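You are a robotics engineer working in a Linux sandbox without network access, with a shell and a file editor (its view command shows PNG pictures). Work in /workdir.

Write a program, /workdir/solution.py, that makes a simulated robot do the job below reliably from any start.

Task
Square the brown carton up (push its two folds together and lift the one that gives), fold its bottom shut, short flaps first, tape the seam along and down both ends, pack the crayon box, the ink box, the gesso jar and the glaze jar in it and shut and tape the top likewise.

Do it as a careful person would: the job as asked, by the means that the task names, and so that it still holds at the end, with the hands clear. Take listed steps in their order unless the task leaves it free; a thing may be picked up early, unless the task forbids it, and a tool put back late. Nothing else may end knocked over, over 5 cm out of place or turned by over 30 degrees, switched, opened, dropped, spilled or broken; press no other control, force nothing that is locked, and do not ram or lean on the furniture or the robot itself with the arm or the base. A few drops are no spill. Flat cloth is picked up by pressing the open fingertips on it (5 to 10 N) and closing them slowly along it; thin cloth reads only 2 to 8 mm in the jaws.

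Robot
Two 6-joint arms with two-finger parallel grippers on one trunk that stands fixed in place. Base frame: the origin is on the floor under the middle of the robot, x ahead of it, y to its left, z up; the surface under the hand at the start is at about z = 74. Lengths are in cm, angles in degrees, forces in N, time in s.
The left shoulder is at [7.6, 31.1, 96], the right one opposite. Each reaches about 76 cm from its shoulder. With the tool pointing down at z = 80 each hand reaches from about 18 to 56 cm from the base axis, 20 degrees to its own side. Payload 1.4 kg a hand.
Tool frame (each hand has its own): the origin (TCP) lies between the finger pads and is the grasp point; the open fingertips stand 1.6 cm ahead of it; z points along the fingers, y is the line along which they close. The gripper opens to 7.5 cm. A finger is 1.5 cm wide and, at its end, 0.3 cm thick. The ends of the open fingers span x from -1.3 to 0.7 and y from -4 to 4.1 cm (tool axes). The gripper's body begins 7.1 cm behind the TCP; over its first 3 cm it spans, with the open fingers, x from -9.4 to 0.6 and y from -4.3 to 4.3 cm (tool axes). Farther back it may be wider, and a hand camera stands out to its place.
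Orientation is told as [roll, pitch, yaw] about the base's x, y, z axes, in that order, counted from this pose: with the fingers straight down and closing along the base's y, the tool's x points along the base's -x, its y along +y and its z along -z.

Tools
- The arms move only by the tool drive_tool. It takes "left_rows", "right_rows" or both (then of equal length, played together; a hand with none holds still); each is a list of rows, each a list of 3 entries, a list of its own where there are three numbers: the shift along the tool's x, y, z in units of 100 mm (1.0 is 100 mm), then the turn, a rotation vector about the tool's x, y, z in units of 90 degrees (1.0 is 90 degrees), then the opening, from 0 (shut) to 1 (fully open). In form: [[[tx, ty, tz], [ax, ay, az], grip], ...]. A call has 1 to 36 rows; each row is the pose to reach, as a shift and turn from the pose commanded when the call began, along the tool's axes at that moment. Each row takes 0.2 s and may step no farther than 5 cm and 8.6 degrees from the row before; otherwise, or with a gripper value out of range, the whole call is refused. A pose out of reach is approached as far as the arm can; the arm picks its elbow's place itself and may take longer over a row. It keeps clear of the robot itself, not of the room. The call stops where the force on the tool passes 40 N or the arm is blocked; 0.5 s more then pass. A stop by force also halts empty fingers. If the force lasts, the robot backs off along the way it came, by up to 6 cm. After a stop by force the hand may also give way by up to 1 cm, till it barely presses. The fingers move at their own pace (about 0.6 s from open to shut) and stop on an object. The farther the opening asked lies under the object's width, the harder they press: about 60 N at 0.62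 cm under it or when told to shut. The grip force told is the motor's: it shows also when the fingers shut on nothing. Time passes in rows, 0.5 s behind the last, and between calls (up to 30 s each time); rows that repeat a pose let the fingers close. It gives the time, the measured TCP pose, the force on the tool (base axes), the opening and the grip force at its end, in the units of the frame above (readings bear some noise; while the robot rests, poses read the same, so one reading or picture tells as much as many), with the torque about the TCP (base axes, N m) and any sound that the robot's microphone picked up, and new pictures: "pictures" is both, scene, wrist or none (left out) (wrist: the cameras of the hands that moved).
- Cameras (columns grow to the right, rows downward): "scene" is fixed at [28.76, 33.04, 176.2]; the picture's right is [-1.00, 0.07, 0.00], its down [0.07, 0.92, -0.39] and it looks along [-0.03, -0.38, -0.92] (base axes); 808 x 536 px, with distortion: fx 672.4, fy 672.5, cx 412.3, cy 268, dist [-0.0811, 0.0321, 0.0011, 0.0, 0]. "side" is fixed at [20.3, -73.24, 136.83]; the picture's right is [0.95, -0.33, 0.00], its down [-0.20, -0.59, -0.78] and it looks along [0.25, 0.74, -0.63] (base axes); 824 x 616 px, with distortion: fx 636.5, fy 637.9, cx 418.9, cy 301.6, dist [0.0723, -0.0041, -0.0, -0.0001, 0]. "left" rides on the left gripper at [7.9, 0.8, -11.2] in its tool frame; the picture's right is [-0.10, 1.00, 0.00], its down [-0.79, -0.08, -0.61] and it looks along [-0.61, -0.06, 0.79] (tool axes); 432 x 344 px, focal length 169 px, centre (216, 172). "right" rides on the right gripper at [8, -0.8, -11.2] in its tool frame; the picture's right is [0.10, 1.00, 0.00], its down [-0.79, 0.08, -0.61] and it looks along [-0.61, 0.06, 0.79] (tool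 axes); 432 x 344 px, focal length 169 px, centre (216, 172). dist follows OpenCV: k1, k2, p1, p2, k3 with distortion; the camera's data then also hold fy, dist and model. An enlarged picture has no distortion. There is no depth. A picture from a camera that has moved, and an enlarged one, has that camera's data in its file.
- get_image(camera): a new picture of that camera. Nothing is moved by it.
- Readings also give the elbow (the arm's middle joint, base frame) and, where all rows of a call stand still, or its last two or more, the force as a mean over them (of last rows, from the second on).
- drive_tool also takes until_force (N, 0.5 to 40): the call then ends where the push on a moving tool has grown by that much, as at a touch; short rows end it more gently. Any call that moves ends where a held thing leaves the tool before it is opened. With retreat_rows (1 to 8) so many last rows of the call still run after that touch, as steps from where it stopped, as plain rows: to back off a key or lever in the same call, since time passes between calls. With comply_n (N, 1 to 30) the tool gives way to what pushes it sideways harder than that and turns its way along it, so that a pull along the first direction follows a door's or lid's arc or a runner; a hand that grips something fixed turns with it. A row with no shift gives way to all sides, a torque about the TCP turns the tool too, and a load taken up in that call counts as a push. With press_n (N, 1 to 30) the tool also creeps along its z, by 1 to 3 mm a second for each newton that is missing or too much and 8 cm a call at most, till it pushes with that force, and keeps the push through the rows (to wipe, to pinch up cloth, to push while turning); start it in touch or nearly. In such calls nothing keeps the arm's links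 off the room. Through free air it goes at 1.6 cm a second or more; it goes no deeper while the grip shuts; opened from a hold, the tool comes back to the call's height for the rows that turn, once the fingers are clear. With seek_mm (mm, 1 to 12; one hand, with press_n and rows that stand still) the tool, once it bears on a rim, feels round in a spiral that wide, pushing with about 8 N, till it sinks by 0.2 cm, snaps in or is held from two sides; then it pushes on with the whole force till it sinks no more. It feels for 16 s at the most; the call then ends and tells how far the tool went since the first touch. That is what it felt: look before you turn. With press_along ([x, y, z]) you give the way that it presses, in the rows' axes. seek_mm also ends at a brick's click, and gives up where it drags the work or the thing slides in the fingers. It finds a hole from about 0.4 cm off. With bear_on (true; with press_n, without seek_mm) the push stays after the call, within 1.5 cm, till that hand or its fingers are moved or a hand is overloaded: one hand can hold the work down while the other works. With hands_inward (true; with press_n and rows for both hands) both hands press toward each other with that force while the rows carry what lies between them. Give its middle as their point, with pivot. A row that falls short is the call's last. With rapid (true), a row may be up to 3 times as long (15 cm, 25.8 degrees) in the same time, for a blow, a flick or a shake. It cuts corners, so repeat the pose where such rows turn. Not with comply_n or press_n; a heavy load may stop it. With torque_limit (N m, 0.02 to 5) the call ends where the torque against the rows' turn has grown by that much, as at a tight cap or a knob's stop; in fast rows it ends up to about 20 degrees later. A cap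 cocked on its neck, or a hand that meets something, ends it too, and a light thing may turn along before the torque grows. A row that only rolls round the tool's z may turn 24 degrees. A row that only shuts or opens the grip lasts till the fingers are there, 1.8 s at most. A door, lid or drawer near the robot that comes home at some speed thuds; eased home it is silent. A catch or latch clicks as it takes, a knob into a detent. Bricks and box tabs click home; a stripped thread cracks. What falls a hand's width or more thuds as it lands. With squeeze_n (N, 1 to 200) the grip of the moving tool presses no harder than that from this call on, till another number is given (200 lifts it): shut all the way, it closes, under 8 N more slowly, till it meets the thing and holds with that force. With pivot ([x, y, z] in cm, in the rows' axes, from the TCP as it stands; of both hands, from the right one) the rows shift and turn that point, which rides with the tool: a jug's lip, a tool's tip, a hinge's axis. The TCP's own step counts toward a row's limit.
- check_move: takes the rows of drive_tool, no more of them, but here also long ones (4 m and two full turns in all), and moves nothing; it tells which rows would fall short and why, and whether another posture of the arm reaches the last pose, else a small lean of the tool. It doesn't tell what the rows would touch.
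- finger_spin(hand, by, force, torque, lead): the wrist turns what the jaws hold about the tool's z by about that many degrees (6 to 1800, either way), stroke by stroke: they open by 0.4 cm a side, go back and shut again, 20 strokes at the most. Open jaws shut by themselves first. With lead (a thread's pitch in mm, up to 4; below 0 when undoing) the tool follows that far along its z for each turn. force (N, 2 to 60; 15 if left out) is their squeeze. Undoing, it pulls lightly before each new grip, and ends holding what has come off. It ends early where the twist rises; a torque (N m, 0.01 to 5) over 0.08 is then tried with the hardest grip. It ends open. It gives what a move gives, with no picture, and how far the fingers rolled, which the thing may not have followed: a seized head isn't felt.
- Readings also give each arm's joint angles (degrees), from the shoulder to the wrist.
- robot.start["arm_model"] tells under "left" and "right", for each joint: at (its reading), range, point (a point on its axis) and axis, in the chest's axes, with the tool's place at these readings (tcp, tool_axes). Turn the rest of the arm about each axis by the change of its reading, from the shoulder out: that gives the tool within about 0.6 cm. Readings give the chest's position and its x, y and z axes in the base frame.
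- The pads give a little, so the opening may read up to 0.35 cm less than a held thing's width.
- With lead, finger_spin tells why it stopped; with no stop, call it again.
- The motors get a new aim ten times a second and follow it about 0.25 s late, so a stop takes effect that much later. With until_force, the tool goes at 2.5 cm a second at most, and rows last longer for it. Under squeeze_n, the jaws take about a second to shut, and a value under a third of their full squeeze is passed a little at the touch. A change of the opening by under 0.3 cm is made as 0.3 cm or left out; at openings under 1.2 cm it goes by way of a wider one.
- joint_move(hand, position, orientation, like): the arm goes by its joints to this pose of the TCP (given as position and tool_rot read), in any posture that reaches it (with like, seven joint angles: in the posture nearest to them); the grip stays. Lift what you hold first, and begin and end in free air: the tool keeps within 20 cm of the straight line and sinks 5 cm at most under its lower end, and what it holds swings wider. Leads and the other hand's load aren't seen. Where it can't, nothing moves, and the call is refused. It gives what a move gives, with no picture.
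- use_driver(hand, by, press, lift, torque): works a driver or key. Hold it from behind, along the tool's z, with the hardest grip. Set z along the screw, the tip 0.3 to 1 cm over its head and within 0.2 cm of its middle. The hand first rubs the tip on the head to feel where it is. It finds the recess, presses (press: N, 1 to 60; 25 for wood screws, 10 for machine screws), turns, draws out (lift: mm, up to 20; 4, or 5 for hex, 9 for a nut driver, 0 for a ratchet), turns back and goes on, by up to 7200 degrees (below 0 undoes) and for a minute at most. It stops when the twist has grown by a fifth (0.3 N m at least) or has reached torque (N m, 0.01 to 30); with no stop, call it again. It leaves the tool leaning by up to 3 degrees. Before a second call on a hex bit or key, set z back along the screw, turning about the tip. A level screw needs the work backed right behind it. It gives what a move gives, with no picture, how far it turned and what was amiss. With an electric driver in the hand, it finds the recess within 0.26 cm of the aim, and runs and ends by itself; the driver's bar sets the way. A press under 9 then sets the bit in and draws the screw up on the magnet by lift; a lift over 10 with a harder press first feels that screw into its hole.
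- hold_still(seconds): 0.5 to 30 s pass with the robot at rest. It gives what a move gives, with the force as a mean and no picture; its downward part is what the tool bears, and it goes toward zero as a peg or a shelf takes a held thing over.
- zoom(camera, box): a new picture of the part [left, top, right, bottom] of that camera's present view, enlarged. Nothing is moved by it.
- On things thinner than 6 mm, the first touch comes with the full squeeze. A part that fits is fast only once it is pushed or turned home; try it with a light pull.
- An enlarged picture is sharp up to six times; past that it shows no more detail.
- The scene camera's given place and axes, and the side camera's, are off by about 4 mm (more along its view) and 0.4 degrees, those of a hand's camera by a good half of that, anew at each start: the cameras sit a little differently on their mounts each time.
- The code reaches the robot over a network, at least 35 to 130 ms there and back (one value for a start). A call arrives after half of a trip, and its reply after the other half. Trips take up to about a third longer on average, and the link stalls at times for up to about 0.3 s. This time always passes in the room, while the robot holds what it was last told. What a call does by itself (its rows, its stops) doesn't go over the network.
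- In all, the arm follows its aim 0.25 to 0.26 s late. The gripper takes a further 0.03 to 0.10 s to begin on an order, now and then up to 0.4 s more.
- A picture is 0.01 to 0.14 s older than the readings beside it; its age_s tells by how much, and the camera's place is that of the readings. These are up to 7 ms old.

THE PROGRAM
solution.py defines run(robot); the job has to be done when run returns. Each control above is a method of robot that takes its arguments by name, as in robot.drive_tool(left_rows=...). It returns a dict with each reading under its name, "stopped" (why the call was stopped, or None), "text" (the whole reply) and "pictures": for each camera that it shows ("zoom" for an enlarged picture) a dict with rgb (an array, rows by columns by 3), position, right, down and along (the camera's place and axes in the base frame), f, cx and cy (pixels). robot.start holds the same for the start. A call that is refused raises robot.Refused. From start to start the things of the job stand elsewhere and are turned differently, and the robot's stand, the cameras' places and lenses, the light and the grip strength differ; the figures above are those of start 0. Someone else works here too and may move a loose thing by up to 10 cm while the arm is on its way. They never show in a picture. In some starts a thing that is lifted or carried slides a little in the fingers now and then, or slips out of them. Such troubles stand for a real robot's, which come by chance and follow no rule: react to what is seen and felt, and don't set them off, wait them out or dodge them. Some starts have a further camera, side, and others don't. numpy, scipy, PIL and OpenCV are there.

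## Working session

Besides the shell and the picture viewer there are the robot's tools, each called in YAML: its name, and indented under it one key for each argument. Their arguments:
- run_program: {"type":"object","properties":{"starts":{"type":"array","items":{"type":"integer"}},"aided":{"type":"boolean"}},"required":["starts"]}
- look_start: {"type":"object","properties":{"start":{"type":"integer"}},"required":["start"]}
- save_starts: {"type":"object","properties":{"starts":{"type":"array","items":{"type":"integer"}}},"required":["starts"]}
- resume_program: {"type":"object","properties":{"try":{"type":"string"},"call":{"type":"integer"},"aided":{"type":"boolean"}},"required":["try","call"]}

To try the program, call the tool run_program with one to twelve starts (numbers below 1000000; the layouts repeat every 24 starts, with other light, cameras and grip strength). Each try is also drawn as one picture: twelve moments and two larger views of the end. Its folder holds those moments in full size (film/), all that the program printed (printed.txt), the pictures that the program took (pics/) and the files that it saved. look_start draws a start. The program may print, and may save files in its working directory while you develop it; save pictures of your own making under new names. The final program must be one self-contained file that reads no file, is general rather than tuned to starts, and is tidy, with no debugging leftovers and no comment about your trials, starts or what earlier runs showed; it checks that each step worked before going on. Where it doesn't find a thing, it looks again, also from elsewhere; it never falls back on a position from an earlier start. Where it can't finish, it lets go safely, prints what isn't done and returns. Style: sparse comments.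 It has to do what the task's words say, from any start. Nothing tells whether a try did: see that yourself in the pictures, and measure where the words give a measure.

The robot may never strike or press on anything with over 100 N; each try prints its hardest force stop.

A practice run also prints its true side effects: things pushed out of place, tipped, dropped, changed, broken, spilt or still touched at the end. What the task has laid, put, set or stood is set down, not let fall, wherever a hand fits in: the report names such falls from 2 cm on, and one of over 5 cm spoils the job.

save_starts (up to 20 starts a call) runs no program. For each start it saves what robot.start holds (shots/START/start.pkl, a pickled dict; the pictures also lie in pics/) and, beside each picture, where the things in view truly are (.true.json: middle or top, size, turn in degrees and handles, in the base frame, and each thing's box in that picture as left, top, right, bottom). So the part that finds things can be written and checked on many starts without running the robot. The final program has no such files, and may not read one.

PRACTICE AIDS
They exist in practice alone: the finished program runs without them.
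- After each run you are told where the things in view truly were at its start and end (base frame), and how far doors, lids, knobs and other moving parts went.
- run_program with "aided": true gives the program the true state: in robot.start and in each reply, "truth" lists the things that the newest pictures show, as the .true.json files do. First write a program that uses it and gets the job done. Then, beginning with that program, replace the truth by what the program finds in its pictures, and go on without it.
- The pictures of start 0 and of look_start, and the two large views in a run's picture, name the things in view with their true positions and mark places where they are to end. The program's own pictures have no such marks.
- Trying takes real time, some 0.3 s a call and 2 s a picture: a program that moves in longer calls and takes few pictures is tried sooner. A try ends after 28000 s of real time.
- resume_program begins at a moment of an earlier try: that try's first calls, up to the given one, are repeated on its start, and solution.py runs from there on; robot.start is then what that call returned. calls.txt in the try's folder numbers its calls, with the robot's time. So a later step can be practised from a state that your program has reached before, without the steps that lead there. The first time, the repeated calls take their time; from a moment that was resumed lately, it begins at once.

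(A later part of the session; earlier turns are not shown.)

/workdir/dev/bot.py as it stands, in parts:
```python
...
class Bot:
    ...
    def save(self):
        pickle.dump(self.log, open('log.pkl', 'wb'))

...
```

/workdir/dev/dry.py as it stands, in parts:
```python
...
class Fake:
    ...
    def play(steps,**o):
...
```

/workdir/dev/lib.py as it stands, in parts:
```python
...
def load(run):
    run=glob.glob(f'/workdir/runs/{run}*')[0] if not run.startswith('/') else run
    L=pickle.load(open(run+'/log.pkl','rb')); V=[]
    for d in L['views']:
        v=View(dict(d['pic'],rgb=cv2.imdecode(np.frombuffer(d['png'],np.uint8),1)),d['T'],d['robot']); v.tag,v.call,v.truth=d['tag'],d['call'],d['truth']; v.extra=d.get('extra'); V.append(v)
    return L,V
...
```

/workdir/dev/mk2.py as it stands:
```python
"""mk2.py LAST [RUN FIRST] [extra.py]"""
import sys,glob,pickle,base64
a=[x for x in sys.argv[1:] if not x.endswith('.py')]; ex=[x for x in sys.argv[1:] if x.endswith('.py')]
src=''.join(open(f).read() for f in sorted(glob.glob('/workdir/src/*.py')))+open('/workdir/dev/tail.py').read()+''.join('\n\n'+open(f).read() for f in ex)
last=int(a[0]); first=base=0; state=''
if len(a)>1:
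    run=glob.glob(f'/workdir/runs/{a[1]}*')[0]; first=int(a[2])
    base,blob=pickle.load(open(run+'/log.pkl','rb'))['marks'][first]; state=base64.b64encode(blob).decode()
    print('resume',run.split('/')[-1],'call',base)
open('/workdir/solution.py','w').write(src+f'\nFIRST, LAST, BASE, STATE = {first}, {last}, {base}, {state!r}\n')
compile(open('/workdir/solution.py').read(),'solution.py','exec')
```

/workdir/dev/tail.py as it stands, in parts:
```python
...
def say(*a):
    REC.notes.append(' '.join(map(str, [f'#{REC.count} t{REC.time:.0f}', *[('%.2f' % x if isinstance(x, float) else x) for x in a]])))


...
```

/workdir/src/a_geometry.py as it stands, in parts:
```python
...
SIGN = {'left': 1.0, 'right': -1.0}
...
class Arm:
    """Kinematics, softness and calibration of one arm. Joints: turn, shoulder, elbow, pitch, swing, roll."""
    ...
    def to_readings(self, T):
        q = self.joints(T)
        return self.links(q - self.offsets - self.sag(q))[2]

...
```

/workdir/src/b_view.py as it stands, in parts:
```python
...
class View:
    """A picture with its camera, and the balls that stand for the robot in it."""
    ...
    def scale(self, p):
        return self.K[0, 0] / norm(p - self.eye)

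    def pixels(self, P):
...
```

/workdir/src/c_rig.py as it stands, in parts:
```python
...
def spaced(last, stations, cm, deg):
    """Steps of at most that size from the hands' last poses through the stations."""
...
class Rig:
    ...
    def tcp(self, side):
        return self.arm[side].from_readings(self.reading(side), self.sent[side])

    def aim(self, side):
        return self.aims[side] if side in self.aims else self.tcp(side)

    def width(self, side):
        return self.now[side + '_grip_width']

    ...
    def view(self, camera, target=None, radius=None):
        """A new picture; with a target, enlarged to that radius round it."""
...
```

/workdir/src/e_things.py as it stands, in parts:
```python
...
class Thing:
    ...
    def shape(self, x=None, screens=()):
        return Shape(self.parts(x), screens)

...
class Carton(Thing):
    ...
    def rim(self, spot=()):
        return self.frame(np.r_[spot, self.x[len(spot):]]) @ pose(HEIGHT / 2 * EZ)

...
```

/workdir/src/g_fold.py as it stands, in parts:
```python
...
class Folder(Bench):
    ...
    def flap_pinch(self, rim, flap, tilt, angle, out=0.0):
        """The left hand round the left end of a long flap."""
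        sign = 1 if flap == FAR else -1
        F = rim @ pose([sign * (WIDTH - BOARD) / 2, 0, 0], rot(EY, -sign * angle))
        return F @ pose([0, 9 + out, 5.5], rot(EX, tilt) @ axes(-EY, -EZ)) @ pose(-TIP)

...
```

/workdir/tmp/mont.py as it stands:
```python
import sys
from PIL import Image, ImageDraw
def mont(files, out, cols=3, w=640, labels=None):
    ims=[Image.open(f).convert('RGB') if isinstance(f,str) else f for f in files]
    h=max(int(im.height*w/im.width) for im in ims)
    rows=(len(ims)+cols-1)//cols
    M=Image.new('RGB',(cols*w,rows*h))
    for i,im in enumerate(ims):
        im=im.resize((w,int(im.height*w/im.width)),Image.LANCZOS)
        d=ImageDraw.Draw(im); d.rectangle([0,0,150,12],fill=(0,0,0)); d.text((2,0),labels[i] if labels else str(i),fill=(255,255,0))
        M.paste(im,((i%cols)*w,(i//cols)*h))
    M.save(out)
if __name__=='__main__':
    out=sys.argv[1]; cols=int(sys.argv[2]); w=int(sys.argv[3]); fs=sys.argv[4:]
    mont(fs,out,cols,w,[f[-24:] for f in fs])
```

```bash
cd /workdir; python3 - <<'E'
import pickle
L=pickle.load(open('runs/064_start93/log.pkl','rb'))['log']
for r in L:
    if 123<=r['call']<=136 and 'time' in r: print(r['call'],r['name'],r['time'],r['left_position'],r['left_tool_rot'],r['left_grip_width'],r['left_contact_force'],r.get('heard'))
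print()
L=pickle.load(open('runs/063_start69/log.pkl','rb'))['log']
for r in L:
    if 127<=r['call']<=137 and 'time' in r: print(r['call'],r['name'],r['time'],r['left_position'],r['left_tool_rot'],r['left_grip_width'],r['left_contact_force'],r.get('heard'))
E
```

```text
123 drive_tool 316.0 [55.26, -3.37, 99.69] [8.1, -70.9, -100.3] 3.78 [-1.9, 0.2, -1.5] None
127 drive_tool 320.5 [55.3, -9.57, 99.79] [9.3, -71.3, -102.7] 3.78 [0.4, 0.4, -0.4] None
128 drive_tool 322.9 [55.32, -9.51, 99.4] [7.5, -71.1, -100.8] 0.28 [3.3, -1.5, 2.0] None
129 drive_tool 326.5 [48.6, -8.95, 99.01] [94.5, -2.2, -164.2] 0.28 [0.2, -0.7, 7.0] None
130 hold_still 335.0 [48.57, -8.96, 98.99] [94.5, -2.2, -164.2] 0.28 [-0.4, -0.1, 5.9] None
131 drive_tool 337.8 [51.73, -9.56, 101.57] [80.8, -34.4, -162.5] 0.28 [-0.4, -0.1, 4.4] None
132 drive_tool 343.5 [40.86, -11.26, 102.64] [85.2, -48.8, -112.5] 0.32 [-0.8, 0.4, 10.7] None
133 drive_tool 344.7 [40.22, -10.7, 98.59] [73.8, -46.0, -104.2] 2.2 [-0.3, 0.9, 0.2] None
134 drive_tool 346.0 [35.35, -6.86, 98.15] [72.6, -45.9, -103.7] 2.2 [0.2, -2.5, -0.1] None
135 drive_tool 350.1 [39.47, -2.35, 107.24] [4.0, -44.0, -75.1] 2.2 [-1.7, 1.3, -0.2] None
136 drive_tool 351.1 [39.48, -2.35, 107.25] [4.0, -44.0, -75.1] 2.2 [-1.1, 0.6, 0.0] None

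128 drive_tool 333.4 [54.99, -7.25, 99.68] [8.4, -71.4, -98.4] 3.8 [-2.7, 1.2, -1.3] None
129 drive_tool 336.1 [55.11, -7.24, 99.47] [7.8, -71.3, -97.4] 0.26 [-2.3, 0.9, -0.5] None
130 drive_tool 339.7 [48.38, -7.14, 95.41] [89.5, -9.1, -160.1] 0.3 [-1.0, -1.1, 1.7] None
131 hold_still 348.3 [48.37, -7.14, 95.4] [89.4, -9.1, -160.2] 0.3 [0.2, 0.1, 1.8] None
132 drive_tool 351.2 [50.53, -7.23, 98.44] [74.2, -41.2, -154.4] 0.26 [-0.1, 0.3, 0.4] None
133 drive_tool 357.0 [40.16, -11.08, 98.32] [73.3, -45.6, -104.3] 0.26 [0.1, 1.3, 1.1] None
134 drive_tool 358.2 [40.17, -11.09, 98.34] [73.4, -45.7, -104.3] 2.28 [-0.4, 0.8, 1.2] None
135 drive_tool 359.7 [35.59, -7.31, 98.04] [72.8, -46.0, -104.1] 2.28 [0.3, -1.7, 0.2] None
136 drive_tool 365.1 [39.3, -2.79, 107.13] [3.6, -43.8, -74.7] 2.28 [1.0, -0.3, 1.4] None
137 drive_tool 366.1 [39.29, -2.79, 107.12] [3.6, -43.8, -74.7] 2.28 [0.8, -0.6, 0.6] None
```

View /workdir/runs/064_start93/film/08_335s.png

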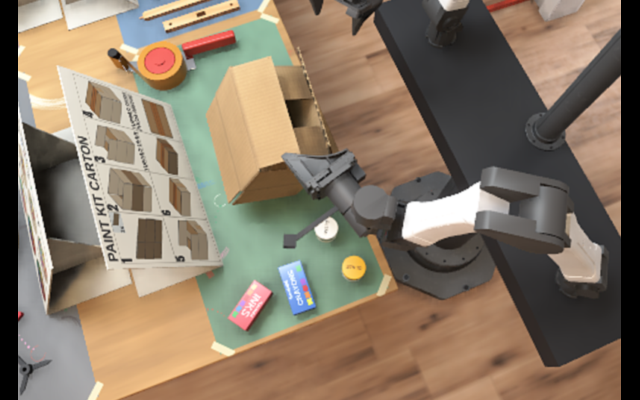

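```bash
cd /workdir; cat tmp/h_split.py; cat > tmp/h_far.py <<'E'
_fold = Folder.fold_long_flap
def fold2(self, flap, pick_goal=None):
    rig = self.rig; play = rig.play
    def slow(steps, **o):
        if rig.width('left') > 1 or len(steps) < 6:
            return play(steps, **o)
        for i in range(0, len(steps), 2):
            play(steps[i:i + 2], **o)
            rig.view('scene', self.carton.shape().middle, 22)
            T = REC.truth
            say('   >', rig.tcp('left')[:3, 3] - rig.aim('left')[:3, 3], rig.now['left_contact_force'], 'tilt', T.get('brown carton', {}).get('tilt'), 'c', T['left wall']['now'], np.array(T['left wall']['centre']), {n[:2]: round(t['now']) for n, t in T.items() if 'bottom' in n})
    rig.play = slow
    try:
        _fold(self, flap, pick_goal)
    finally:
        rig.play = play
    raise SystemError
Folder.fold_long_flap = fold2
E
python3 dev/mk2.py 5 064_start93 5 tmp/h_far.py
```

```text
def _split():
    glide = Rig.glide
    def glide2(self, *stations, **k):
        if len(stations) == 16 and k.get('deg') == 4:
            glide(self, *stations[:5], **k)
            seq = [stations[4]] + [{s: blend(stations[i][s], stations[i + 1][s], f) for s in SIGN} for i in range(4, 8) for f in (0.33, 0.67, 1)]
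            for i, st in enumerate(seq):
                glide(self, st, **k)
                self.view('scene', np.array([40, -14, 85]), 24); self.view('left'); self.view('right')
                T = REC.truth
                say('  part', i, [at(self.tcp(s), LEAD[s]) for s in SIGN], self.now['left_contact_force'], self.now['right_contact_force'],
                    {n: (np.array(t['centre']), t.get('now')) for n, t in T.items() if n in ('left wall', 'right wall') and t['call'] >= REC.count - 2})
            raise KeyError
        else:
            glide(self, *stations, **k)
    Rig.glide = glide2
_split()
resume 064_start93 call 122
```

resume_program:
  try: "064_start93"
  call: 122
  aided: true

```text
start 93: the program ran to its end; ended at 358 s after 63 calls; force stops 0; side effects: none; picture: runs/065_start93/film.png
truly, at the start (base frame, cm): brown carton middle [49.9, -16.7, 74.2], turned -81.0 degrees; crayon box middle [56.3, 9.9, 75.2], turned -92.0 degrees; brown carton inside top [45.5, -17.4, 82.3], turned -81.0 degrees; ink box middle [66.6, 10.0, 75.8], turned 35.0 degrees; gesso jar middle [46.0, 0.6, 76.0], turned 60.0 degrees; glaze jar middle [43.8, 10.7, 76.0], turned -28.0 degrees; brown carton left bottom flap middle [40.8, -15.1, 74.8], turned to 0.0 degrees (shut 90.0, open 0.0); brown carton front bottom flap middle [40.9, -18.2, 74.2], turned to 0.0 degrees (shut 90.0, open 0.0); brown carton left wall middle [49.4, -13.8, 74.8], turned to 2.0 degrees (shut 90.0, open 0.0); brown carton back bottom flap middle [43.4, -34.0, 75.1], turned to 0.0 degrees (shut 90.0, open 0.0); brown carton right bottom flap middle [44.2, -36.9, 74.5], turned to -0.0 degrees (shut 90.0, open 0.0); brown carton back wall middle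 [52.4, -32.5, 75.1], turned to 178.0 degrees (shut 90.0, open 0.0); brown carton left top flap middle [58.1, -12.4, 74.8], turned to 0.0 degrees (shut 90.0, open 0.0); brown carton front top flap middle [58.9, -15.3, 74.2], turned to 0.0 degrees (shut 90.0, open 0.0); brown carton right wall middle [52.9, -35.5, 74.5], turned to 2.0 degrees (shut 90.0, open 0.0); brown carton back top flap middle [61.4, -31.1, 75.1], turned to 0.0 degrees (shut 90.0, open 0.0)
truly, at the end (base frame, cm): brown carton middle [41.2, -26.5, 87.1], turned -41.0 degrees; crayon box middle [56.3, 9.9, 75.2], turned -92.0 degrees; brown carton inside top [46.5, -20.3, 91.6], turned -41.0 degrees; ink box middle [66.6, 10.0, 75.8], turned 35.0 degrees; gesso jar middle [46.0, 0.6, 76.0], turned 60.0 degrees; glaze jar middle [43.8, 10.7, 76.0], turned -28.0 degrees; brown carton left bottom flap middle [41.2, -15.7, 92.1], turned to 86.1 degrees (shut 90.0, open 0.0); brown carton left wall middle [38.1, -13.0, 87.1], turned to 89.6 degrees (shut 90.0, open 0.0); brown carton front bottom flap middle [42.8, -24.7, 95.5], turned to 35.5 degrees (shut 90.0, open 0.0); brown carton back bottom flap middle [50.2, -16.2, 95.2], turned to 42.7 degrees (shut 90.0, open 0.0); brown carton left top flap middle [38.1, -13.0, 78.4], turned to -0.0 degrees (shut 90.0, open 0.0); brown carton back wall middle [52.0, -14.1, 87.1], turned to 90.4 degrees (shut 90.0, open 0.0); brown carton right bottom flap middle [52.0, -25.0, 92.0], turned to 86.8 degrees (shut 90.0, open 0.0); brown carton back top flap middle [51.9, -14.2, 78.0], turned to 0.2 degrees (shut 90.0, open 0.0); brown carton front top flap middle [41.3, -26.5, 78.0], turned to 0.9 degrees (shut 90.0, open 0.0); brown carton right wall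 middle [55.1, -27.6, 87.1], turned to 89.6 degrees (shut 90.0, open 0.0)
truly, parts that move: brown carton left bottom flap turns from 90 (shut) to 0 (open) degrees: 0 at the start, 0 to 124.1 on the way, 86.1 at the end; brown carton front bottom flap turns from 90 (shut) to 0 (open) degrees: 0 at the start, -1.1 to 74.8 on the way, 35.5 at the end; brown carton left wall turns from 90 (shut) to 0 (open) degrees: 2 at the start, 2 to 135 on the way, 89.6 at the end; brown carton back bottom flap turns from 90 (shut) to 0 (open) degrees: 0 at the start, -1.2 to 75.6 on the way, 42.7 at the end; brown carton right bottom flap turns from 90 (shut) to 0 (open) degrees: -0 at the start, -0 to 119 on the way, 86.8 at the end; brown carton back wall turns from 90 (shut) to 0 (open) degrees: 178 at the start, 45 to 178 on the way, 90.4 at the end; brown carton left top flap turns from 90 (shut) to 0 (open) degrees: 0 at the start, 0 to 0 on the way, -0 at the end; brown carton front top flap turns from 90 (shut) to 0 (open) degrees: 0 at the start, -0.4 to 5.7 on the way, 0.9 at the end
FAILED 5 SystemError()
```

```bash
cd /workdir; sed 's/axis \[[^]]*\] //; s/  */ /g; s/ t[0-9]* / /; s/'"'"'//g' runs/065_start93/notes.txt | cut -c1-170 | head -32
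```

```text
#122 == 5 fold the far bottom flap
#126 see carton [ 46.3 -19.6 -3.45 74. 92.2 -2. 70. 42. 74. ] q 0.42 3 true [ 47.05 -18.9 87.1 ] age 0 corner 87.60 yaw -93.00 tilt 90 {front bottom: 41, right bottom: 83
#126 . tilt 20 [ 46. -20.5 50. ]
#130 > [-0.08 0.28 -0.67] [2.8, -2.2, 0.0] tilt 85 c 87.60 [48.2 -7.8 87.8] {fr: 42, ri: 84, le: 89, ba: 0}
#132 > [-0. 0.07 0.42] [3.7, -1.2, 2.6] tilt 86 c 88.50 [47.8 -7.9 87.6] {fr: 38, ri: 84, le: 88, ba: 12}
#134 > [ 0.21 -0. 0.59] [3.0, -0.5, 3.4] tilt 87 c 89.30 [47.8 -7.9 87.5] {fr: 36, ri: 85, le: 86, ba: 24}
#136 > [ 0.16 -0. 0.53] [2.2, 0.3, 3.0] tilt 87 c 89.90 [47.8 -8. 87.5] {fr: 36, ri: 86, le: 86, ba: 36}
#138 > [ 0.17 -0.1 0.68] [1.6, 0.5, 2.1] tilt 87 c 89.60 [47.8 -8. 87.6] {fr: 36, ri: 87, le: 87, ba: 47}
#140 > [-0. -0.04 0.93] [1.3, -0.9, 2.7] tilt 86 c 89.40 [47.7 -8. 87.7] {fr: 36, ri: 88, le: 87, ba: 58}
#142 > [0.18 0.03 0.96] [2.1, -1.3, 1.2] tilt 86 c 89.30 [47.8 -7.9 87.6] {fr: 36, ri: 89, le: 88, ba: 70}
#144 > [ 0.19 -0.02 0.86] [0.6, 0.0, 2.6] tilt 86 c 89.30 [47.7 -7.9 87.7] {fr: 36, ri: 89, le: 89, ba: 75}
#147 > [0.13 0.11 0.76] [0.3, -0.1, 1.3] tilt 86 c 89.30 [47.7 -7.9 87.7] {fr: 36, ri: 89, le: 88, ba: 73}
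#149 > [0.27 0.06 0.67] [0.7, 0.8, -0.5] tilt 87 c 89.20 [47.8 -8. 87.6] {fr: 36, ri: 89, le: 88, ba: 66}
#151 > [0.24 0.07 0.35] [0.4, -0.2, -0.2] tilt 88 c 89.20 [47.7 -8. 87.4] {fr: 36, ri: 88, le: 87, ba: 60}
#153 > [0.24 0.05 0.16] [0.1, 0.2, 0.6] tilt 88 c 89.10 [47.6 -8. 87.4] {fr: 36, ri: 88, le: 87, ba: 53}
#155 > [0.05 0.1 0.02] [-0.8, 0.5, 0.0] tilt 89 c 89.30 [47.2 -8. 87.3] {fr: 36, ri: 87, le: 86, ba: 46}
#157 > [0.05 0.15 0.01] [-2.1, 1.1, -0.1] tilt 89 c 89.50 [47.2 -8. 87.3] {fr: 36, ri: 87, le: 86, ba: 42}
#159 > [-0.02 0.19 -0.05] [1.0, 0.6, -2.2] tilt 90 c 89.60 [46.7 -7.9 87.2] {fr: 36, ri: 87, le: 86, ba: 42}
#161 > [-0.15 0.11 -0.11] [1.1, -0.4, 0.4] tilt 90 c 89.60 [45.7 -8. 87.1] {fr: 36, ri: 87, le: 86, ba: 42}
#163 > [-0.06 -0.08 -0.02] [0.4, -0.8, 0.3] tilt 90 c 89.60 [44.9 -8.5 87.2] {fr: 36, ri: 87, le: 86, ba: 42}
#165 > [-0.06 -0.07 -0.04] [1.0, -0.5, 0.9] tilt 90 c 89.60 [44.1 -8.7 87.2] {fr: 36, ri: 87, le: 86, ba: 42}
#167 > [-0.12 -0.05 -0.15] [-0.1, 0.6, -0.1] tilt 90 c 89.60 [43.2 -9. 87.1] {fr: 36, ri: 87, le: 86, ba: 43}
#169 > [-0.08 0.01 -0.08] [-0.2, -1.2, 0.2] tilt 90 c 89.60 [42.4 -9.3 87.1] {fr: 36, ri: 87, le: 86, ba: 42}
#171 > [-0.11 -0.07 -0.02] [-0.2, -1.0, -0.5] tilt 90 c 89.60 [41.5 -9.9 87.2] {fr: 36, ri: 87, le: 86, ba: 42}
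#173 > [-0.17 -0.02 -0.1 ] [0.4, 0.2, 0.9] tilt 90 c 89.60 [ 40.8 -10.3 87.1] {fr: 36, ri: 87, le: 86, ba: 42}
#175 > [-0.16 -0.1 -0.08] [-0.6, 0.1, 1.6] tilt 90 c 89.60 [ 40.1 -10.9 87.1] {fr: 36, ri: 87, le: 86, ba: 42}
#177 > [-0.08 -0.16 -0.04] [-0.7, 0.4, -0.4] tilt 90 c 89.60 [ 39.5 -11.6 87.2] {fr: 36, ri: 87, le: 86, ba: 43}
#179 > [-0.06 -0.02 0.05] [-0.5, 1.6, -0.7] tilt 90 c 89.60 [ 38.9 -12.1 87.2] {fr: 36, ri: 87, le: 86, ba: 43}
#181 > [-0.1 0.09 -0.08] [0.5, 1.4, -1.0] tilt 90 c 89.60 [ 38.3 -12.7 87.2] {fr: 36, ri: 87, le: 86, ba: 43}
#183 > [-0.01 0.08 -0.01] [-1.6, 0.8, -0.3] tilt 90 c 89.60 [ 38.1 -13. 87.2] {fr: 36, ri: 87, le: 86, ba: 43}
#185 Traceback (most recent call last):
 File "solution.py", line 2022, in run
```

```bash
cd /workdir; ls runs/064_start93; sed -n '126,131p' runs/064_start93/calls.txt | cut -c1-400; python3 - <<'E'
import pickle
L=pickle.load(open('runs/064_start93/log.pkl','rb'))['log']
print([r for r in L if r['call']==129][0]['text'][:900])
E
```

```text
calls.txt
film
film.png
log.pkl
notes.txt
pics
printed.txt
solution.py
126 316.2 s zoom
127 320.5 s drive_tool
128 322.9 s drive_tool
129 326.5 s drive_tool
130 335.0 s hold_still
131 337.8 s drive_tool
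time: 326.5
left_position: [48.6, -8.95, 99.01]
left_tool_rot: [94.5, -2.2, -164.2]
left_contact_force: [0.2, -0.7, 7.0]
left_torque: [-0.18, 0.02, -0.05]
left_grip_width: 0.28
left_grasp_force: 36.9
left_joint angles: [35.6, 38.3, 0.0, 116.4, -70.5, 51.8, -84.2]
left_elbow: [20.91, 19.29, 116.71]
right_position: [33.36, -26.4, 109.11]
right_tool_rot: [3.4, -33.2, 31.4]
right_contact_force: [-0.1, 0.0, 0.2]
right_torque: [0.0, 0.0, -0.01]
right_grip_width: 7.49
right_grasp_force: 0.1
right_joint angles: [-0.1, -11.5, 0.0, 91.6, 72.4, 70.4, -27.7]
right_elbow: [2.71, -30.01, 121.91]
left joints allow a turn about the tool's z of: [30.0, -200.0]
chest position: [-0.01, 0.01, 95.99]
chest axes: [[1.0, 0.0, 0.0001], [0.0, 1.0, 0.0], [-0.0001, 0.0, 1.0]]
```

```bash
cd /workdir; cat > tmp/h_far2.py <<'E'
def fold2(self, flap, pick_goal=None):
    rig, carton = self.rig, self.carton
    carton.x[:5] = 46.35, -19.55, -3.75, carton.x[3], 92.0
    first = carton.x[5 + flap]
    pinch = lambda angle, out=0.0: {'left': self.flap_pinch(carton.rim(), flap, 20, angle, out)}
    rig.now = REC.start
    rig.aims.update(pinch(first)); rig.sent['left'] = rig.arm['left'].to_readings(pinch(first)['left']); rig.grip['left'] = 0.0
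    def show():
        rig.view('scene', self.carton.shape().middle, 22)
        T = REC.truth
        say('   >', rig.tcp('left')[:3, 3] - rig.aim('left')[:3, 3], rig.now['left_contact_force'], 'tilt', T.get('brown carton', {}).get('tilt'), 'c', T['left wall']['now'], np.array(T['left wall']['centre']), np.array(T['left wall']['axis']), {n[:2]: round(t['now']) for n, t in T.items() if 'bottom' in n})
    steps = spaced({s: rig.aim(s) for s in SIGN}, list(map(pinch, np.linspace(first, 78, 8))), 0.7, 6)
    say(len(steps))
    for i in range(0, len(steps), CH):
        rig.play(steps[i:i + CH]); show()
    raise SystemError
CH = 5
Folder.fold_long_flap = fold2
E
python3 dev/mk2.py 5 064_start93 5 tmp/h_far2.py; grep '^#123\|^#126' runs/064_start93/notes.txt | head -2 | cut -c1-100
```

```text
resume 064_start93 call 122
#126 t316   see carton [ 46.35 -19.55  -3.75  74.    92.    -2.    70.    42.    74.  ] q 0.40 3 tru
#126 t316    . tilt 20 [ 46.  -20.5  50. ]
```

resume_program:
  try: "064_start93"
  call: 128
  aided: true

```text
start 93: the program ran to its end; ended at 328 s after 6 calls; force stops 0; side effects: kit carton back bottom is still touched; picture: runs/066_start93/film.png
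truly, at the start (base frame, cm): brown carton middle [49.9, -16.7, 74.2], turned -81.0 degrees; crayon box middle [56.3, 9.9, 75.2], turned -92.0 degrees; brown carton inside top [45.5, -17.4, 82.3], turned -81.0 degrees; ink box middle [66.6, 10.0, 75.8], turned 35.0 degrees; gesso jar middle [46.0, 0.6, 76.0], turned 60.0 degrees; glaze jar middle [43.8, 10.7, 76.0], turned -28.0 degrees; brown carton left bottom flap middle [40.8, -15.1, 74.8], turned to 0.0 degrees (shut 90.0, open 0.0); brown carton front bottom flap middle [40.9, -18.2, 74.2], turned to 0.0 degrees (shut 90.0, open 0.0); brown carton left wall middle [49.4, -13.8, 74.8], turned to 2.0 degrees (shut 90.0, open 0.0); brown carton back bottom flap middle [43.4, -34.0, 75.1], turned to 0.0 degrees (shut 90.0, open 0.0); brown carton right bottom flap middle [44.2, -36.9, 74.5], turned to -0.0 degrees (shut 90.0, open 0.0); brown carton back wall middle [52.4, -32.5, 75.1], turned to 178.0 degrees (shut 90.0, open 0.0); brown carton left top flap middle [58.1, -12.4, 74.8], turned to 0.0 degrees (shut 90.0, open 0.0); brown carton front top flap middle [58.9, -15.3, 74.2], turned to 0.0 degrees (shut 90.0, open 0.0); brown carton right wall middle [52.9, -35.5, 74.5], turned to 2.0 degrees (shut 90.0, open 0.0); brown carton back top flap middle [61.4, -31.1, 75.1], turned to 0.0 degrees (shut 90.0, open 0.0)
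truly, at the end (base frame, cm): brown carton middle [40.7, -19.6, 86.5], turned -94.0 degrees; crayon box middle [56.3, 9.9, 75.2], turned -92.0 degrees; brown carton inside top [47.2, -19.7, 93.2], turned -94.0 degrees; ink box middle [66.6, 10.0, 75.8], turned 35.0 degrees; gesso jar middle [46.0, 0.6, 76.0], turned 60.0 degrees; glaze jar middle [43.8, 10.7, 76.0], turned -28.0 degrees; brown carton left bottom flap middle [47.7, -12.5, 93.2], turned to 88.8 degrees (shut 90.0, open 0.0); brown carton left wall middle [49.3, -8.7, 88.4], turned to 91.1 degrees (shut 90.0, open 0.0); brown carton back bottom flap middle [50.9, -19.5, 96.6], turned to 67.0 degrees (shut 90.0, open 0.0); brown carton back wall middle [56.4, -20.1, 91.3], turned to 88.9 degrees (shut 90.0, open 0.0); brown carton front bottom flap middle [40.5, -19.2, 95.2], turned to 34.8 degrees (shut 90.0, open 0.0); brown carton left top flap middle [51.8, -9.2, 80.1], turned to 0.0 degrees (shut 90.0, open 0.0); brown carton right bottom flap middle [46.6, -26.7, 93.8], turned to 87.8 degrees (shut 90.0, open 0.0); brown carton back top flap middle [59.0, -20.7, 82.6], turned to 0.0 degrees (shut 90.0, open 0.0); brown carton front top flap middle [44.1, -20.2, 78.1], turned to 10.6 degrees (shut 90.0, open 0.0); brown carton right wall middle [47.8, -31.0, 89.4], turned to 91.1 degrees (shut 90.0, open 0.0)
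truly, parts that move: brown carton left bottom flap turns from 90 (shut) to 0 (open) degrees: 0 at the start, 0 to 88.8 on the way, 88.8 at the end; brown carton front bottom flap turns from 90 (shut) to 0 (open) degrees: 0 at the start, 0 to 41.8 on the way, 34.8 at the end; brown carton left wall turns from 90 (shut) to 0 (open) degrees: 2 at the start, 2 to 91.1 on the way, 91.1 at the end; brown carton back bottom flap turns from 90 (shut) to 0 (open) degrees: 0 at the start, -1.4 to 67 on the way, 67 at the end; brown carton right bottom flap turns from 90 (shut) to 0 (open) degrees: -0 at the start, -0 to 87.8 on the way, 87.8 at the end; brown carton back wall turns from 90 (shut) to 0 (open) degrees: 178 at the start, 88.9 to 178 on the way, 88.9 at the end; brown carton left top flap turns from 90 (shut) to 0 (open) degrees: 0 at the start, 0 to 0 on the way, 0 at the end; brown carton front top flap turns from 90 (shut) to 0 (open) degrees: 0 at the start, 0 to 10.8 on the way, 10.6 at the end
FAILED 5 SystemError()
```

```bash
cd /workdir; sed 's/axis \[[^]]*\] //; s/  */ /g; s/ t[0-9]* / /; s/'"'"'//g' runs/066_start93/notes.txt | cut -c1-190 | head -8
```

```text
#122 == 5 fold the far bottom flap
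#122 15
#124 > [-0.38 0.05 -0.86] [2.3, -1.2, 0.3] tilt 73 c 88.10 [50.4 -9.3 89. ] [-0.3 0.05 0.95] {le: 88, ba: 6, fr: 39, ri: 84}
#126 > [ 0.45 -0.36 2.58] [0.3, 0.3, 4.5] tilt 74 c 90.10 [49.6 -8.9 88.4] [-0.27 0.06 0.96] {le: 86, ba: 39, fr: 35, ri: 86}
#128 > [ 0.31 -0.09 2.79] [0.8, 0.3, 5.9] tilt 73 c 91.10 [49.3 -8.7 88.4] [-0.29 0.06 0.95] {le: 89, ba: 67, fr: 35, ri: 88}
#128 Traceback (most recent call last):
 File "solution.py", line 2022, in run
 STEPS[k][1](job)
```

```bash
cd /workdir; ls runs/066_start93/pics | head; python3 - <<'E'
from PIL import Image; import glob
fs=sorted(glob.glob('runs/066_start93/pics/*zoom*.png'))
ims=[Image.open(f) for f in fs]; print(fs,[i.size for i in ims])
W=520; ims=[i.resize((W,int(i.size[1]*W/i.size[0]))) for i in ims]
o=Image.new('RGB',(W*len(ims),ims[0].size[1]))
for k,i in enumerate(ims): o.paste(i,(k*W,0))
o.save('tmp/ov.png')
import pickle
for r in pickle.load(open('runs/066_start93/log.pkl','rb'))['log']:
    if 'left_position' in r: print(r['call'],r['name'],r.get('time'),r['left_position'],r['left_tool_rot'],r['left_grip_width'],r['left_joint angles'],r['left_torque'])
E
```

```text
160_zoom.json
160_zoom.png
163_zoom.json
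163_zoom.png
165_zoom.json
165_zoom.png
['runs/066_start93/pics/160_zoom.png', 'runs/066_start93/pics/163_zoom.png', 'runs/066_start93/pics/165_zoom.png'] [(808, 539), (808, 539), (808, 539)]
122 start 322.9 [55.31, -9.53, 99.41] [7.5, -71.1, -100.8] 0.28 [26.8, 63.5, 0.0, 26.8, 39.5, 30.0, -38.4] [0.19, -0.01, 0.02]
123 drive_tool 324.5 [52.48, -9.35, 98.62] [51.5, -61.0, -141.1] 0.28 [29.7, 40.4, 0.0, 74.6, 4.6, 37.5, -47.7] [0.1, 0.19, -0.03]
125 drive_tool 326.2 [50.55, -9.4, 100.31] [82.6, -30.7, -163.3] 0.28 [33.2, 31.0, 0.0, 104.0, -36.2, 46.4, -65.2] [0.01, 0.17, 0.03]
127 drive_tool 327.9 [48.75, -8.86, 97.92] [93.1, -3.9, -163.7] 0.28 [35.6, 38.7, 0.0, 116.6, -69.3, 52.2, -83.6] [0.03, 0.08, 0.02]
```

View /workdir/tmp/ov.png

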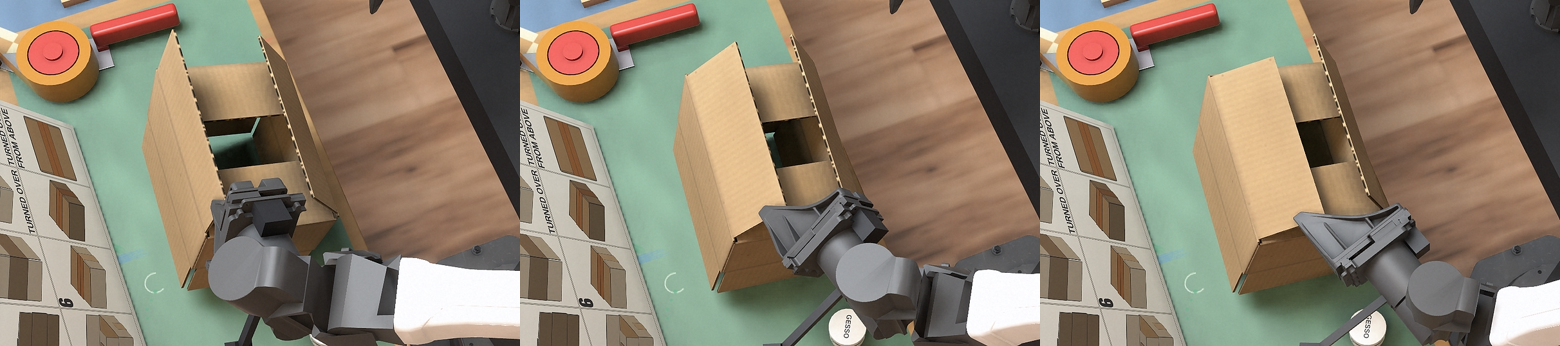

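```bash
cd /workdir; cat > tmp/q.py <<'E'
exec(open('/workdir/dev/lib.py').read())
for run in ('066_start93','065_start93'):
    L=pickle.load(open(f'runs/{run}/log.pkl','rb')); arm=Arm('left')
    for v in [v for v in L['views'] if v['call']>123][:(3 if run[2]=='6' else 7)]:
        r=[r for r in L['log'] if r['call']<=v['call'] and 'left_position' in r][-1]
        T=v['truth']; f=T['back bottom flap']; w=T['back wall']
        tip=v['robot'][[0,7],:3].mean(0)
        print(run[:3],v['call'],'tip',tip.round(1),'flap',f['centre'],f['now'],f['call'],'axis',f.get('axis'),'wall',w['centre'],w['call'],'tip-flap',(tip-f['centre']).round(1),r['left_joint angles'][1:5])
E
python3 tmp/q.py
```

```text
066 124 tip [ 52.4 -10.4  96.5] flap [54.4, -20.6, 100.4] 5.8 124 axis [-0.07, -1.0, 0.04] wall [57.5, -21.1, 91.9] 124 tip-flap [-2.  10.2 -3.9] [40.4, 0.0, 74.6, 4.6]
066 126 tip [ 51.  -10.7  98.4] flap [51.9, -19.9, 98.2] 39.3 126 axis [-0.08, -1.0, 0.04] wall [56.6, -20.5, 91.0] 126 tip-flap [-0.9  9.2  0.2] [31.0, 0.0, 104.0, -36.2]
066 128 tip [ 49.6 -10.3  96.1] flap [50.9, -19.5, 96.6] 67.0 128 axis [-0.07, -1.0, 0.04] wall [56.4, -20.1, 91.3] 128 tip-flap [-1.3  9.2 -0.5] [38.7, 0.0, 116.6, -69.3]
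065 124 tip [55.1 -4.6 98.2] flap [55.2, -19.7, 96.3] 0.0 124 axis [-0.06, -1.0, 0.0] wall [55.2, -19.7, 87.1] 124 tip-flap [-0.1 15.1  1.9] [52.6, 0.0, 45.2, 38.3]
065 125 tip [55.1 -4.6 98.2] flap [55.2, -19.7, 96.3] 0.0 125 axis [-0.06, -1.0, 0.0] wall [55.2, -19.7, 87.1] 125 tip-flap [-0.1 15.1  1.9] [52.6, 0.0, 45.2, 38.3]
065 126 tip [55.1 -4.6 98.2] flap [55.2, -19.7, 96.3] 0.0 126 axis [-0.06, -1.0, 0.0] wall [55.2, -19.7, 87.1] 126 tip-flap [-0.1 15.1  1.9] [52.6, 0.0, 45.2, 38.3]
065 130 tip [ 54.2 -10.3  97. ] flap [55.0, -19.6, 97.7] 0.1 130 axis [-0.05, -1.0, 0.01] wall [55.8, -19.7, 88.6] 130 tip-flap [-0.8  9.3 -0.7] [53.5, 0.0, 47.0, 27.7]
065 132 tip [ 53.2 -10.5  98. ] flap [53.9, -19.6, 97.1] 11.9 132 axis [-0.06, -1.0, 0.01] wall [55.2, -19.8, 88.2] 132 tip-flap [-0.7  9.1  0.9] [42.6, 0.0, 68.0, 9.3]
065 134 tip [ 52.4 -10.5  97.7] flap [53.1, -19.5, 96.6] 24.1 134 axis [-0.07, -1.0, 0.01] wall [55.2, -19.7, 87.9] 134 tip-flap [-0.7  9.   1.1] [36.4, 0.0, 82.8, -5.7]
065 136 tip [ 51.4 -10.4  97.1] flap [52.3, -19.5, 96.1] 36.3 136 axis [-0.07, -1.0, 0.0] wall [55.1, -19.7, 87.9] 136 tip-flap [-0.9  9.1  1. ] [32.6, 0.0, 95.0, -19.8]
```

```bash
cd /workdir; cat > tmp/q.py <<'E'
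exec(open('/workdir/dev/lib.py').read())
L=pickle.load(open('runs/066_start93/log.pkl','rb')); out=[]
for v in L['views'][:2]:
    rgb=cv2.imdecode(np.frombuffer(v['png'],np.uint8),1); V=View(dict(v['pic'],rgb=rgb),v['T'])
    for b in v['robot'][:25]:
        u=V.pixels(b[:3]); cv2.circle(rgb,tuple(u.astype(int).tolist()),int(b[3]*V.scale(b[:3])),(0,255,0),1)
    u=V.pixels(np.array(v['truth']['back bottom flap']['centre'])); cv2.circle(rgb,tuple(u.astype(int).tolist()),4,(255,0,0),-1)
    out.append(rgb[:,150:680]); print(v['pic'].get('age_s'))
Image.fromarray(np.hstack(out)).save('tmp/ov.png')
E
sed -i '1a from PIL import Image' tmp/q.py; python3 tmp/q.py
```

```text
0.028
0.04
```

View /workdir/tmp/ov.png

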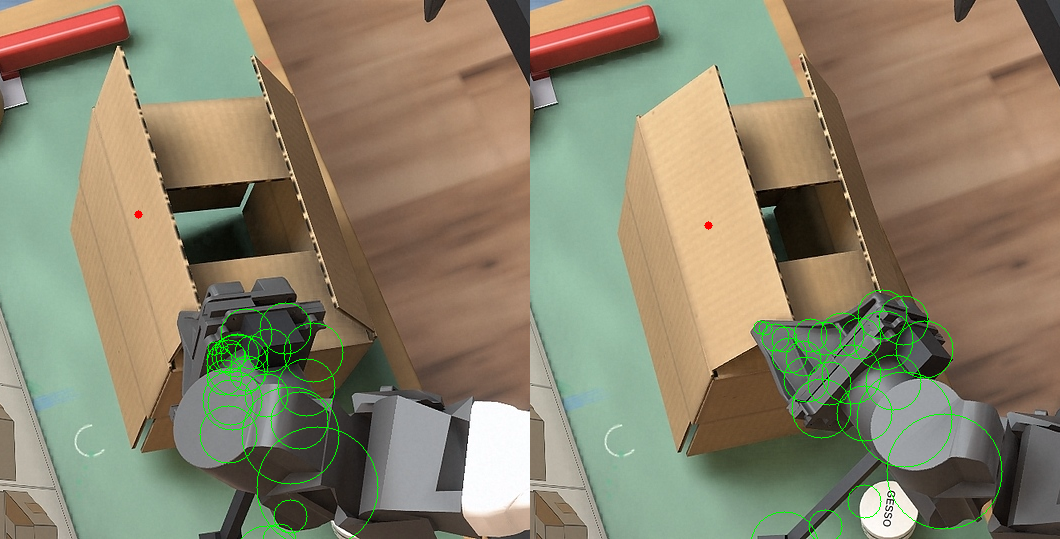

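```bash
cd /workdir; cl() { sed 's/axis \[[^]]*\] //; s/  */ /g; s/ t[0-9]* / /; s/ bottom/B/g; s/ top/T/g; s/'"'"'//g' | cut -c1-180; }; awk '/== 2 /{f=1} f' runs/064_start104/notes.txt | grep -v "\. \(hold\|set\|rolled\)" | cl | head -34; cat dev/lib.py | head -60
```

```text
#78 == 2 turn itsB up
#83 see carton [ 45.3 -23.14 0.45 73.75 92. 0. 0. 0. 0. ] q 0.58 3 true [ 46.05 -23.25 82.4 ] age 0 corner 92.10 yaw -89.00 tilt 0 {}
#83 . stances [ 46. -19. 0.] ((62, -5), 48, 0) ((70, 15), 40, 0)
#93 poor fit carton [ 43.55 -18.49 -0. 73.75 93.4 0. 0. 0. 0. ] 0.12
#93 . tip 191.81 -84.35
#93 see carton [ 46.5 -19. -1.35 73.75 89.2 0. 0. 0. 0. ] q 0.43 3 true [ 46.95 -19.1 87.1 ] age 0 corner 91.00 yaw -92.00 tilt 90 {}
#93 == 3 fold the shortB flaps
#98 see carton [ 46.45 -18.85 -1.8 73.75 89.4 0. 0. 0. 0. ] q 0.42 3 true [ 46.95 -19.1 87.1 ] age 0 corner 91.00 yaw -92.00 tilt 90 {}
#98 . stances (38, 25, -0.5) (22, 17, -0.5)
#106 see carton [ 46.65 -18.9 -1.5 73.75 89.4 0. 70. 0. 74. ] q 0.42 3 true [ 47.25 -19.05 87.1 ] age 0 corner 90.30 yaw -92.00 tilt 90 {leftB: 73, rightB: 70}
#106 == 4 fold the nearB flap
#111 see carton [ 46.7 -18.9 -3.15 73.75 88.8 0. 70. 0. 74. ] q 0.39 3 true [ 47.25 -19.05 87.1 ] age 2 corner 90.30 yaw -92.00 tilt 90 {leftB: 73, rightB: 70}
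#111 . tilt 10 None
#127 see carton [ 47.3 -18.95 -2.7 73.75 89.8 -2. 70. 42. 74. ] q 0.42 3 true [ 47.85 -19.05 87.1 ] age 0 corner 90.30 yaw -93.00 tilt 90 {leftB: 85, frontB: 41, rightB: 86}
#127 == 5 fold the farB flap
#127 . make room -5.99 [ 46. -19. 0.] 4.22
#132 see carton [ 47.2 -18.9 -3. 73.75 90.2 -2. 70. 42. 74. ] q 0.40 3 true [ 47.85 -19.05 87.1 ] age 0 corner 90.30 yaw -93.00 tilt 90 {leftB: 85, frontB: 41, rightB: 86}
#132 . stances [ 46. -19. 0.] ((30, 30), 40, 0) ((30, 30), 40, 0)
#142 see carton [ 46.2 -19.05 -1.2 73.75 89.8 -2. 70. 42. 74. ] q 0.41 3 true [ 46.8 -19.15 87.1 ] age 0 corner 90.30 yaw -91.00 tilt 90 {leftB: 86, frontB: 41, rightB: 86}
#146 see carton [ 46.2 -19. -1.5 73.75 89.8 -2. 70. 42. 74. ] q 0.40 3 true [ 46.8 -19.15 87.1 ] age 0 corner 90.30 yaw -91.00 tilt 90 {leftB: 86, frontB: 41, rightB: 86}
#146 . tilt 20 [ 46. -22. 50.]
#159 see carton [ 45.4 -22.4 49.4 73.75 90. 42. 70. 42. 74. ] q 0.41 3 true [ 46. -22.55 87.1 ] age 2 corner 89.90 yaw -41.00 tilt 90 {leftB: 86, frontB: 41, backB: 42, rightB: 86}
#159 == 6 tape theB
#163 see tape gun [ 59.45 -54.9 -0.4 73.75] q 0.62 2 handle [ 46.83 -57.41] true [ 47. -57.7 76.9] 0.00 0
#174 see tape gun [ 52.37 -47.88 36. 73.75] q 0.68 2 handle [ 43.7 -57.39] true [ 43.9 -57.8 76.9] 36.00 0
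#185 see carton [ 45.4 -22.4 50.15 73.75 90.8 42. 70. 42. 74. ] q 0.37 2 true [ 46. -22.55 87.1 ] age 0 corner 89.90 yaw -41.00 tilt 90 {leftB: 86, frontB: 41, backB: 42, rightB: 8
#188 . gauge [ 0.2 -0.1 0. -2.4 -0.75 1.05 0. ] [0.61 0.2 0.7 ] 3
#211 . cut 10 snap
#226 see carton [ 45.5 -22.5 49.4 73.75 90.2 90. 90. 90. 90. ] q 0.39 3 true [ 45.9 -22.65 87.1 ] age 2 corner 89.80 yaw -40.00 tilt 90 {leftB: 90, frontB: 90, backB: 90, rightB: 9
#228 poor fit carton [ 45.6 -22.6 49.7 73.75 90.6 90. 90. 90. 90. ] 0.00
#228 poor fit carton [ 45.7 -22.6 51.35 73.75 90.2 90. 90. 90. 90. ] 0.00
#228 . tape [0.75 0.74 0.74 0.73 0.72 0.71 0.7 0.56 0.47 nan nan]
#228 == 7 set the carton straight
#228 PRINT Trying again: there is no room or reach to take the carton.
import glob,os,sys,pickle,time,json
for f in sorted(glob.glob('/workdir/src/*.py')): exec(compile(open(f).read(),f,'exec'))
from PIL import Image, ImageDraw
sys.path.insert(0,'/workdir/tmp')
from mont import mont
np.set_printoptions(suppress=True, precision=2, linewidth=200)
def load(run):
    run=glob.glob(f'/workdir/runs/{run}*')[0] if not run.startswith('/') else run
    L=pickle.load(open(run+'/log.pkl','rb')); V=[]
    for d in L['views']:
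        v=View(dict(d['pic'],rgb=cv2.imdecode(np.frombuffer(d['png'],np.uint8),1)),d['T'],d['robot']); v.tag,v.call,v.truth=d['tag'],d['call'],d['truth']; v.extra=d.get('extra'); V.append(v)
    return L,V
def plan_rgb(v,T,x0,x1,y0,y1,step):
    X,Y=np.meshgrid(np.arange(x0,x1,step),np.arange(y1,y0,-step))
    uv=v.pixels(at(T,np.dstack([X,Y,0*X]))).astype(np.float32)
    return cv2.remap(v.rgb,uv[...,0],uv[...,1],cv2.INTER_CUBIC)
def gridded(img,x0,y1,step,every=2):
    im=Image.fromarray(img); d=ImageDraw.Draw(im,'RGBA')
    for x in range(int(np.ceil(x0/every))*every,int(x0+img.shape[1]*step),every):
        c=(x-x0)/step; d.line([c,0,c,im.height],fill=(255,255,0,70)); d.text((c+2,2),f'{x}',fill=(0,0,255))
    for y in range(int(y1//every)*every,int(y1-img.shape[0]*step),-every):
        r=(y1-y)/step; d.line([0,r,im.width,r],fill=(255,255,0,70)); d.text((2,r),f'{y}',fill=(0,0,255))
    return im
def overlay(v,shapes,margin=25,crop=True,colour=(255,0,255)):
    im=Image.fromarray(v.rgb); U=[v.pixels(s.edges[s.visible(s.edges,v.eye)]) for s in shapes]; A=np.vstack(U)
    lo=np.maximum(A.min(0)-margin,0) if crop else np.zeros(2); hi=np.minimum(A.max(0)+margin,v.size) if crop else v.size
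    if (hi-lo).min()<8: lo,hi=np.zeros(2),v.size
    m=(lo+hi)/2; h=max((hi-lo)[0]/4,(hi-lo)[1]/3); lo=np.round(m-[2*h,1.5*h]); hi=np.round(m+[2*h,1.5*h])
    k=640/(hi-lo)[0]; im=im.crop((*lo,*hi)).resize((640,480),Image.BICUBIC); d=ImageDraw.Draw(im)
    for u in A: c=(u+0.5-lo)*k; d.ellipse([*(c-1.1),*(c+1.1)],fill=colour)
    return im
```

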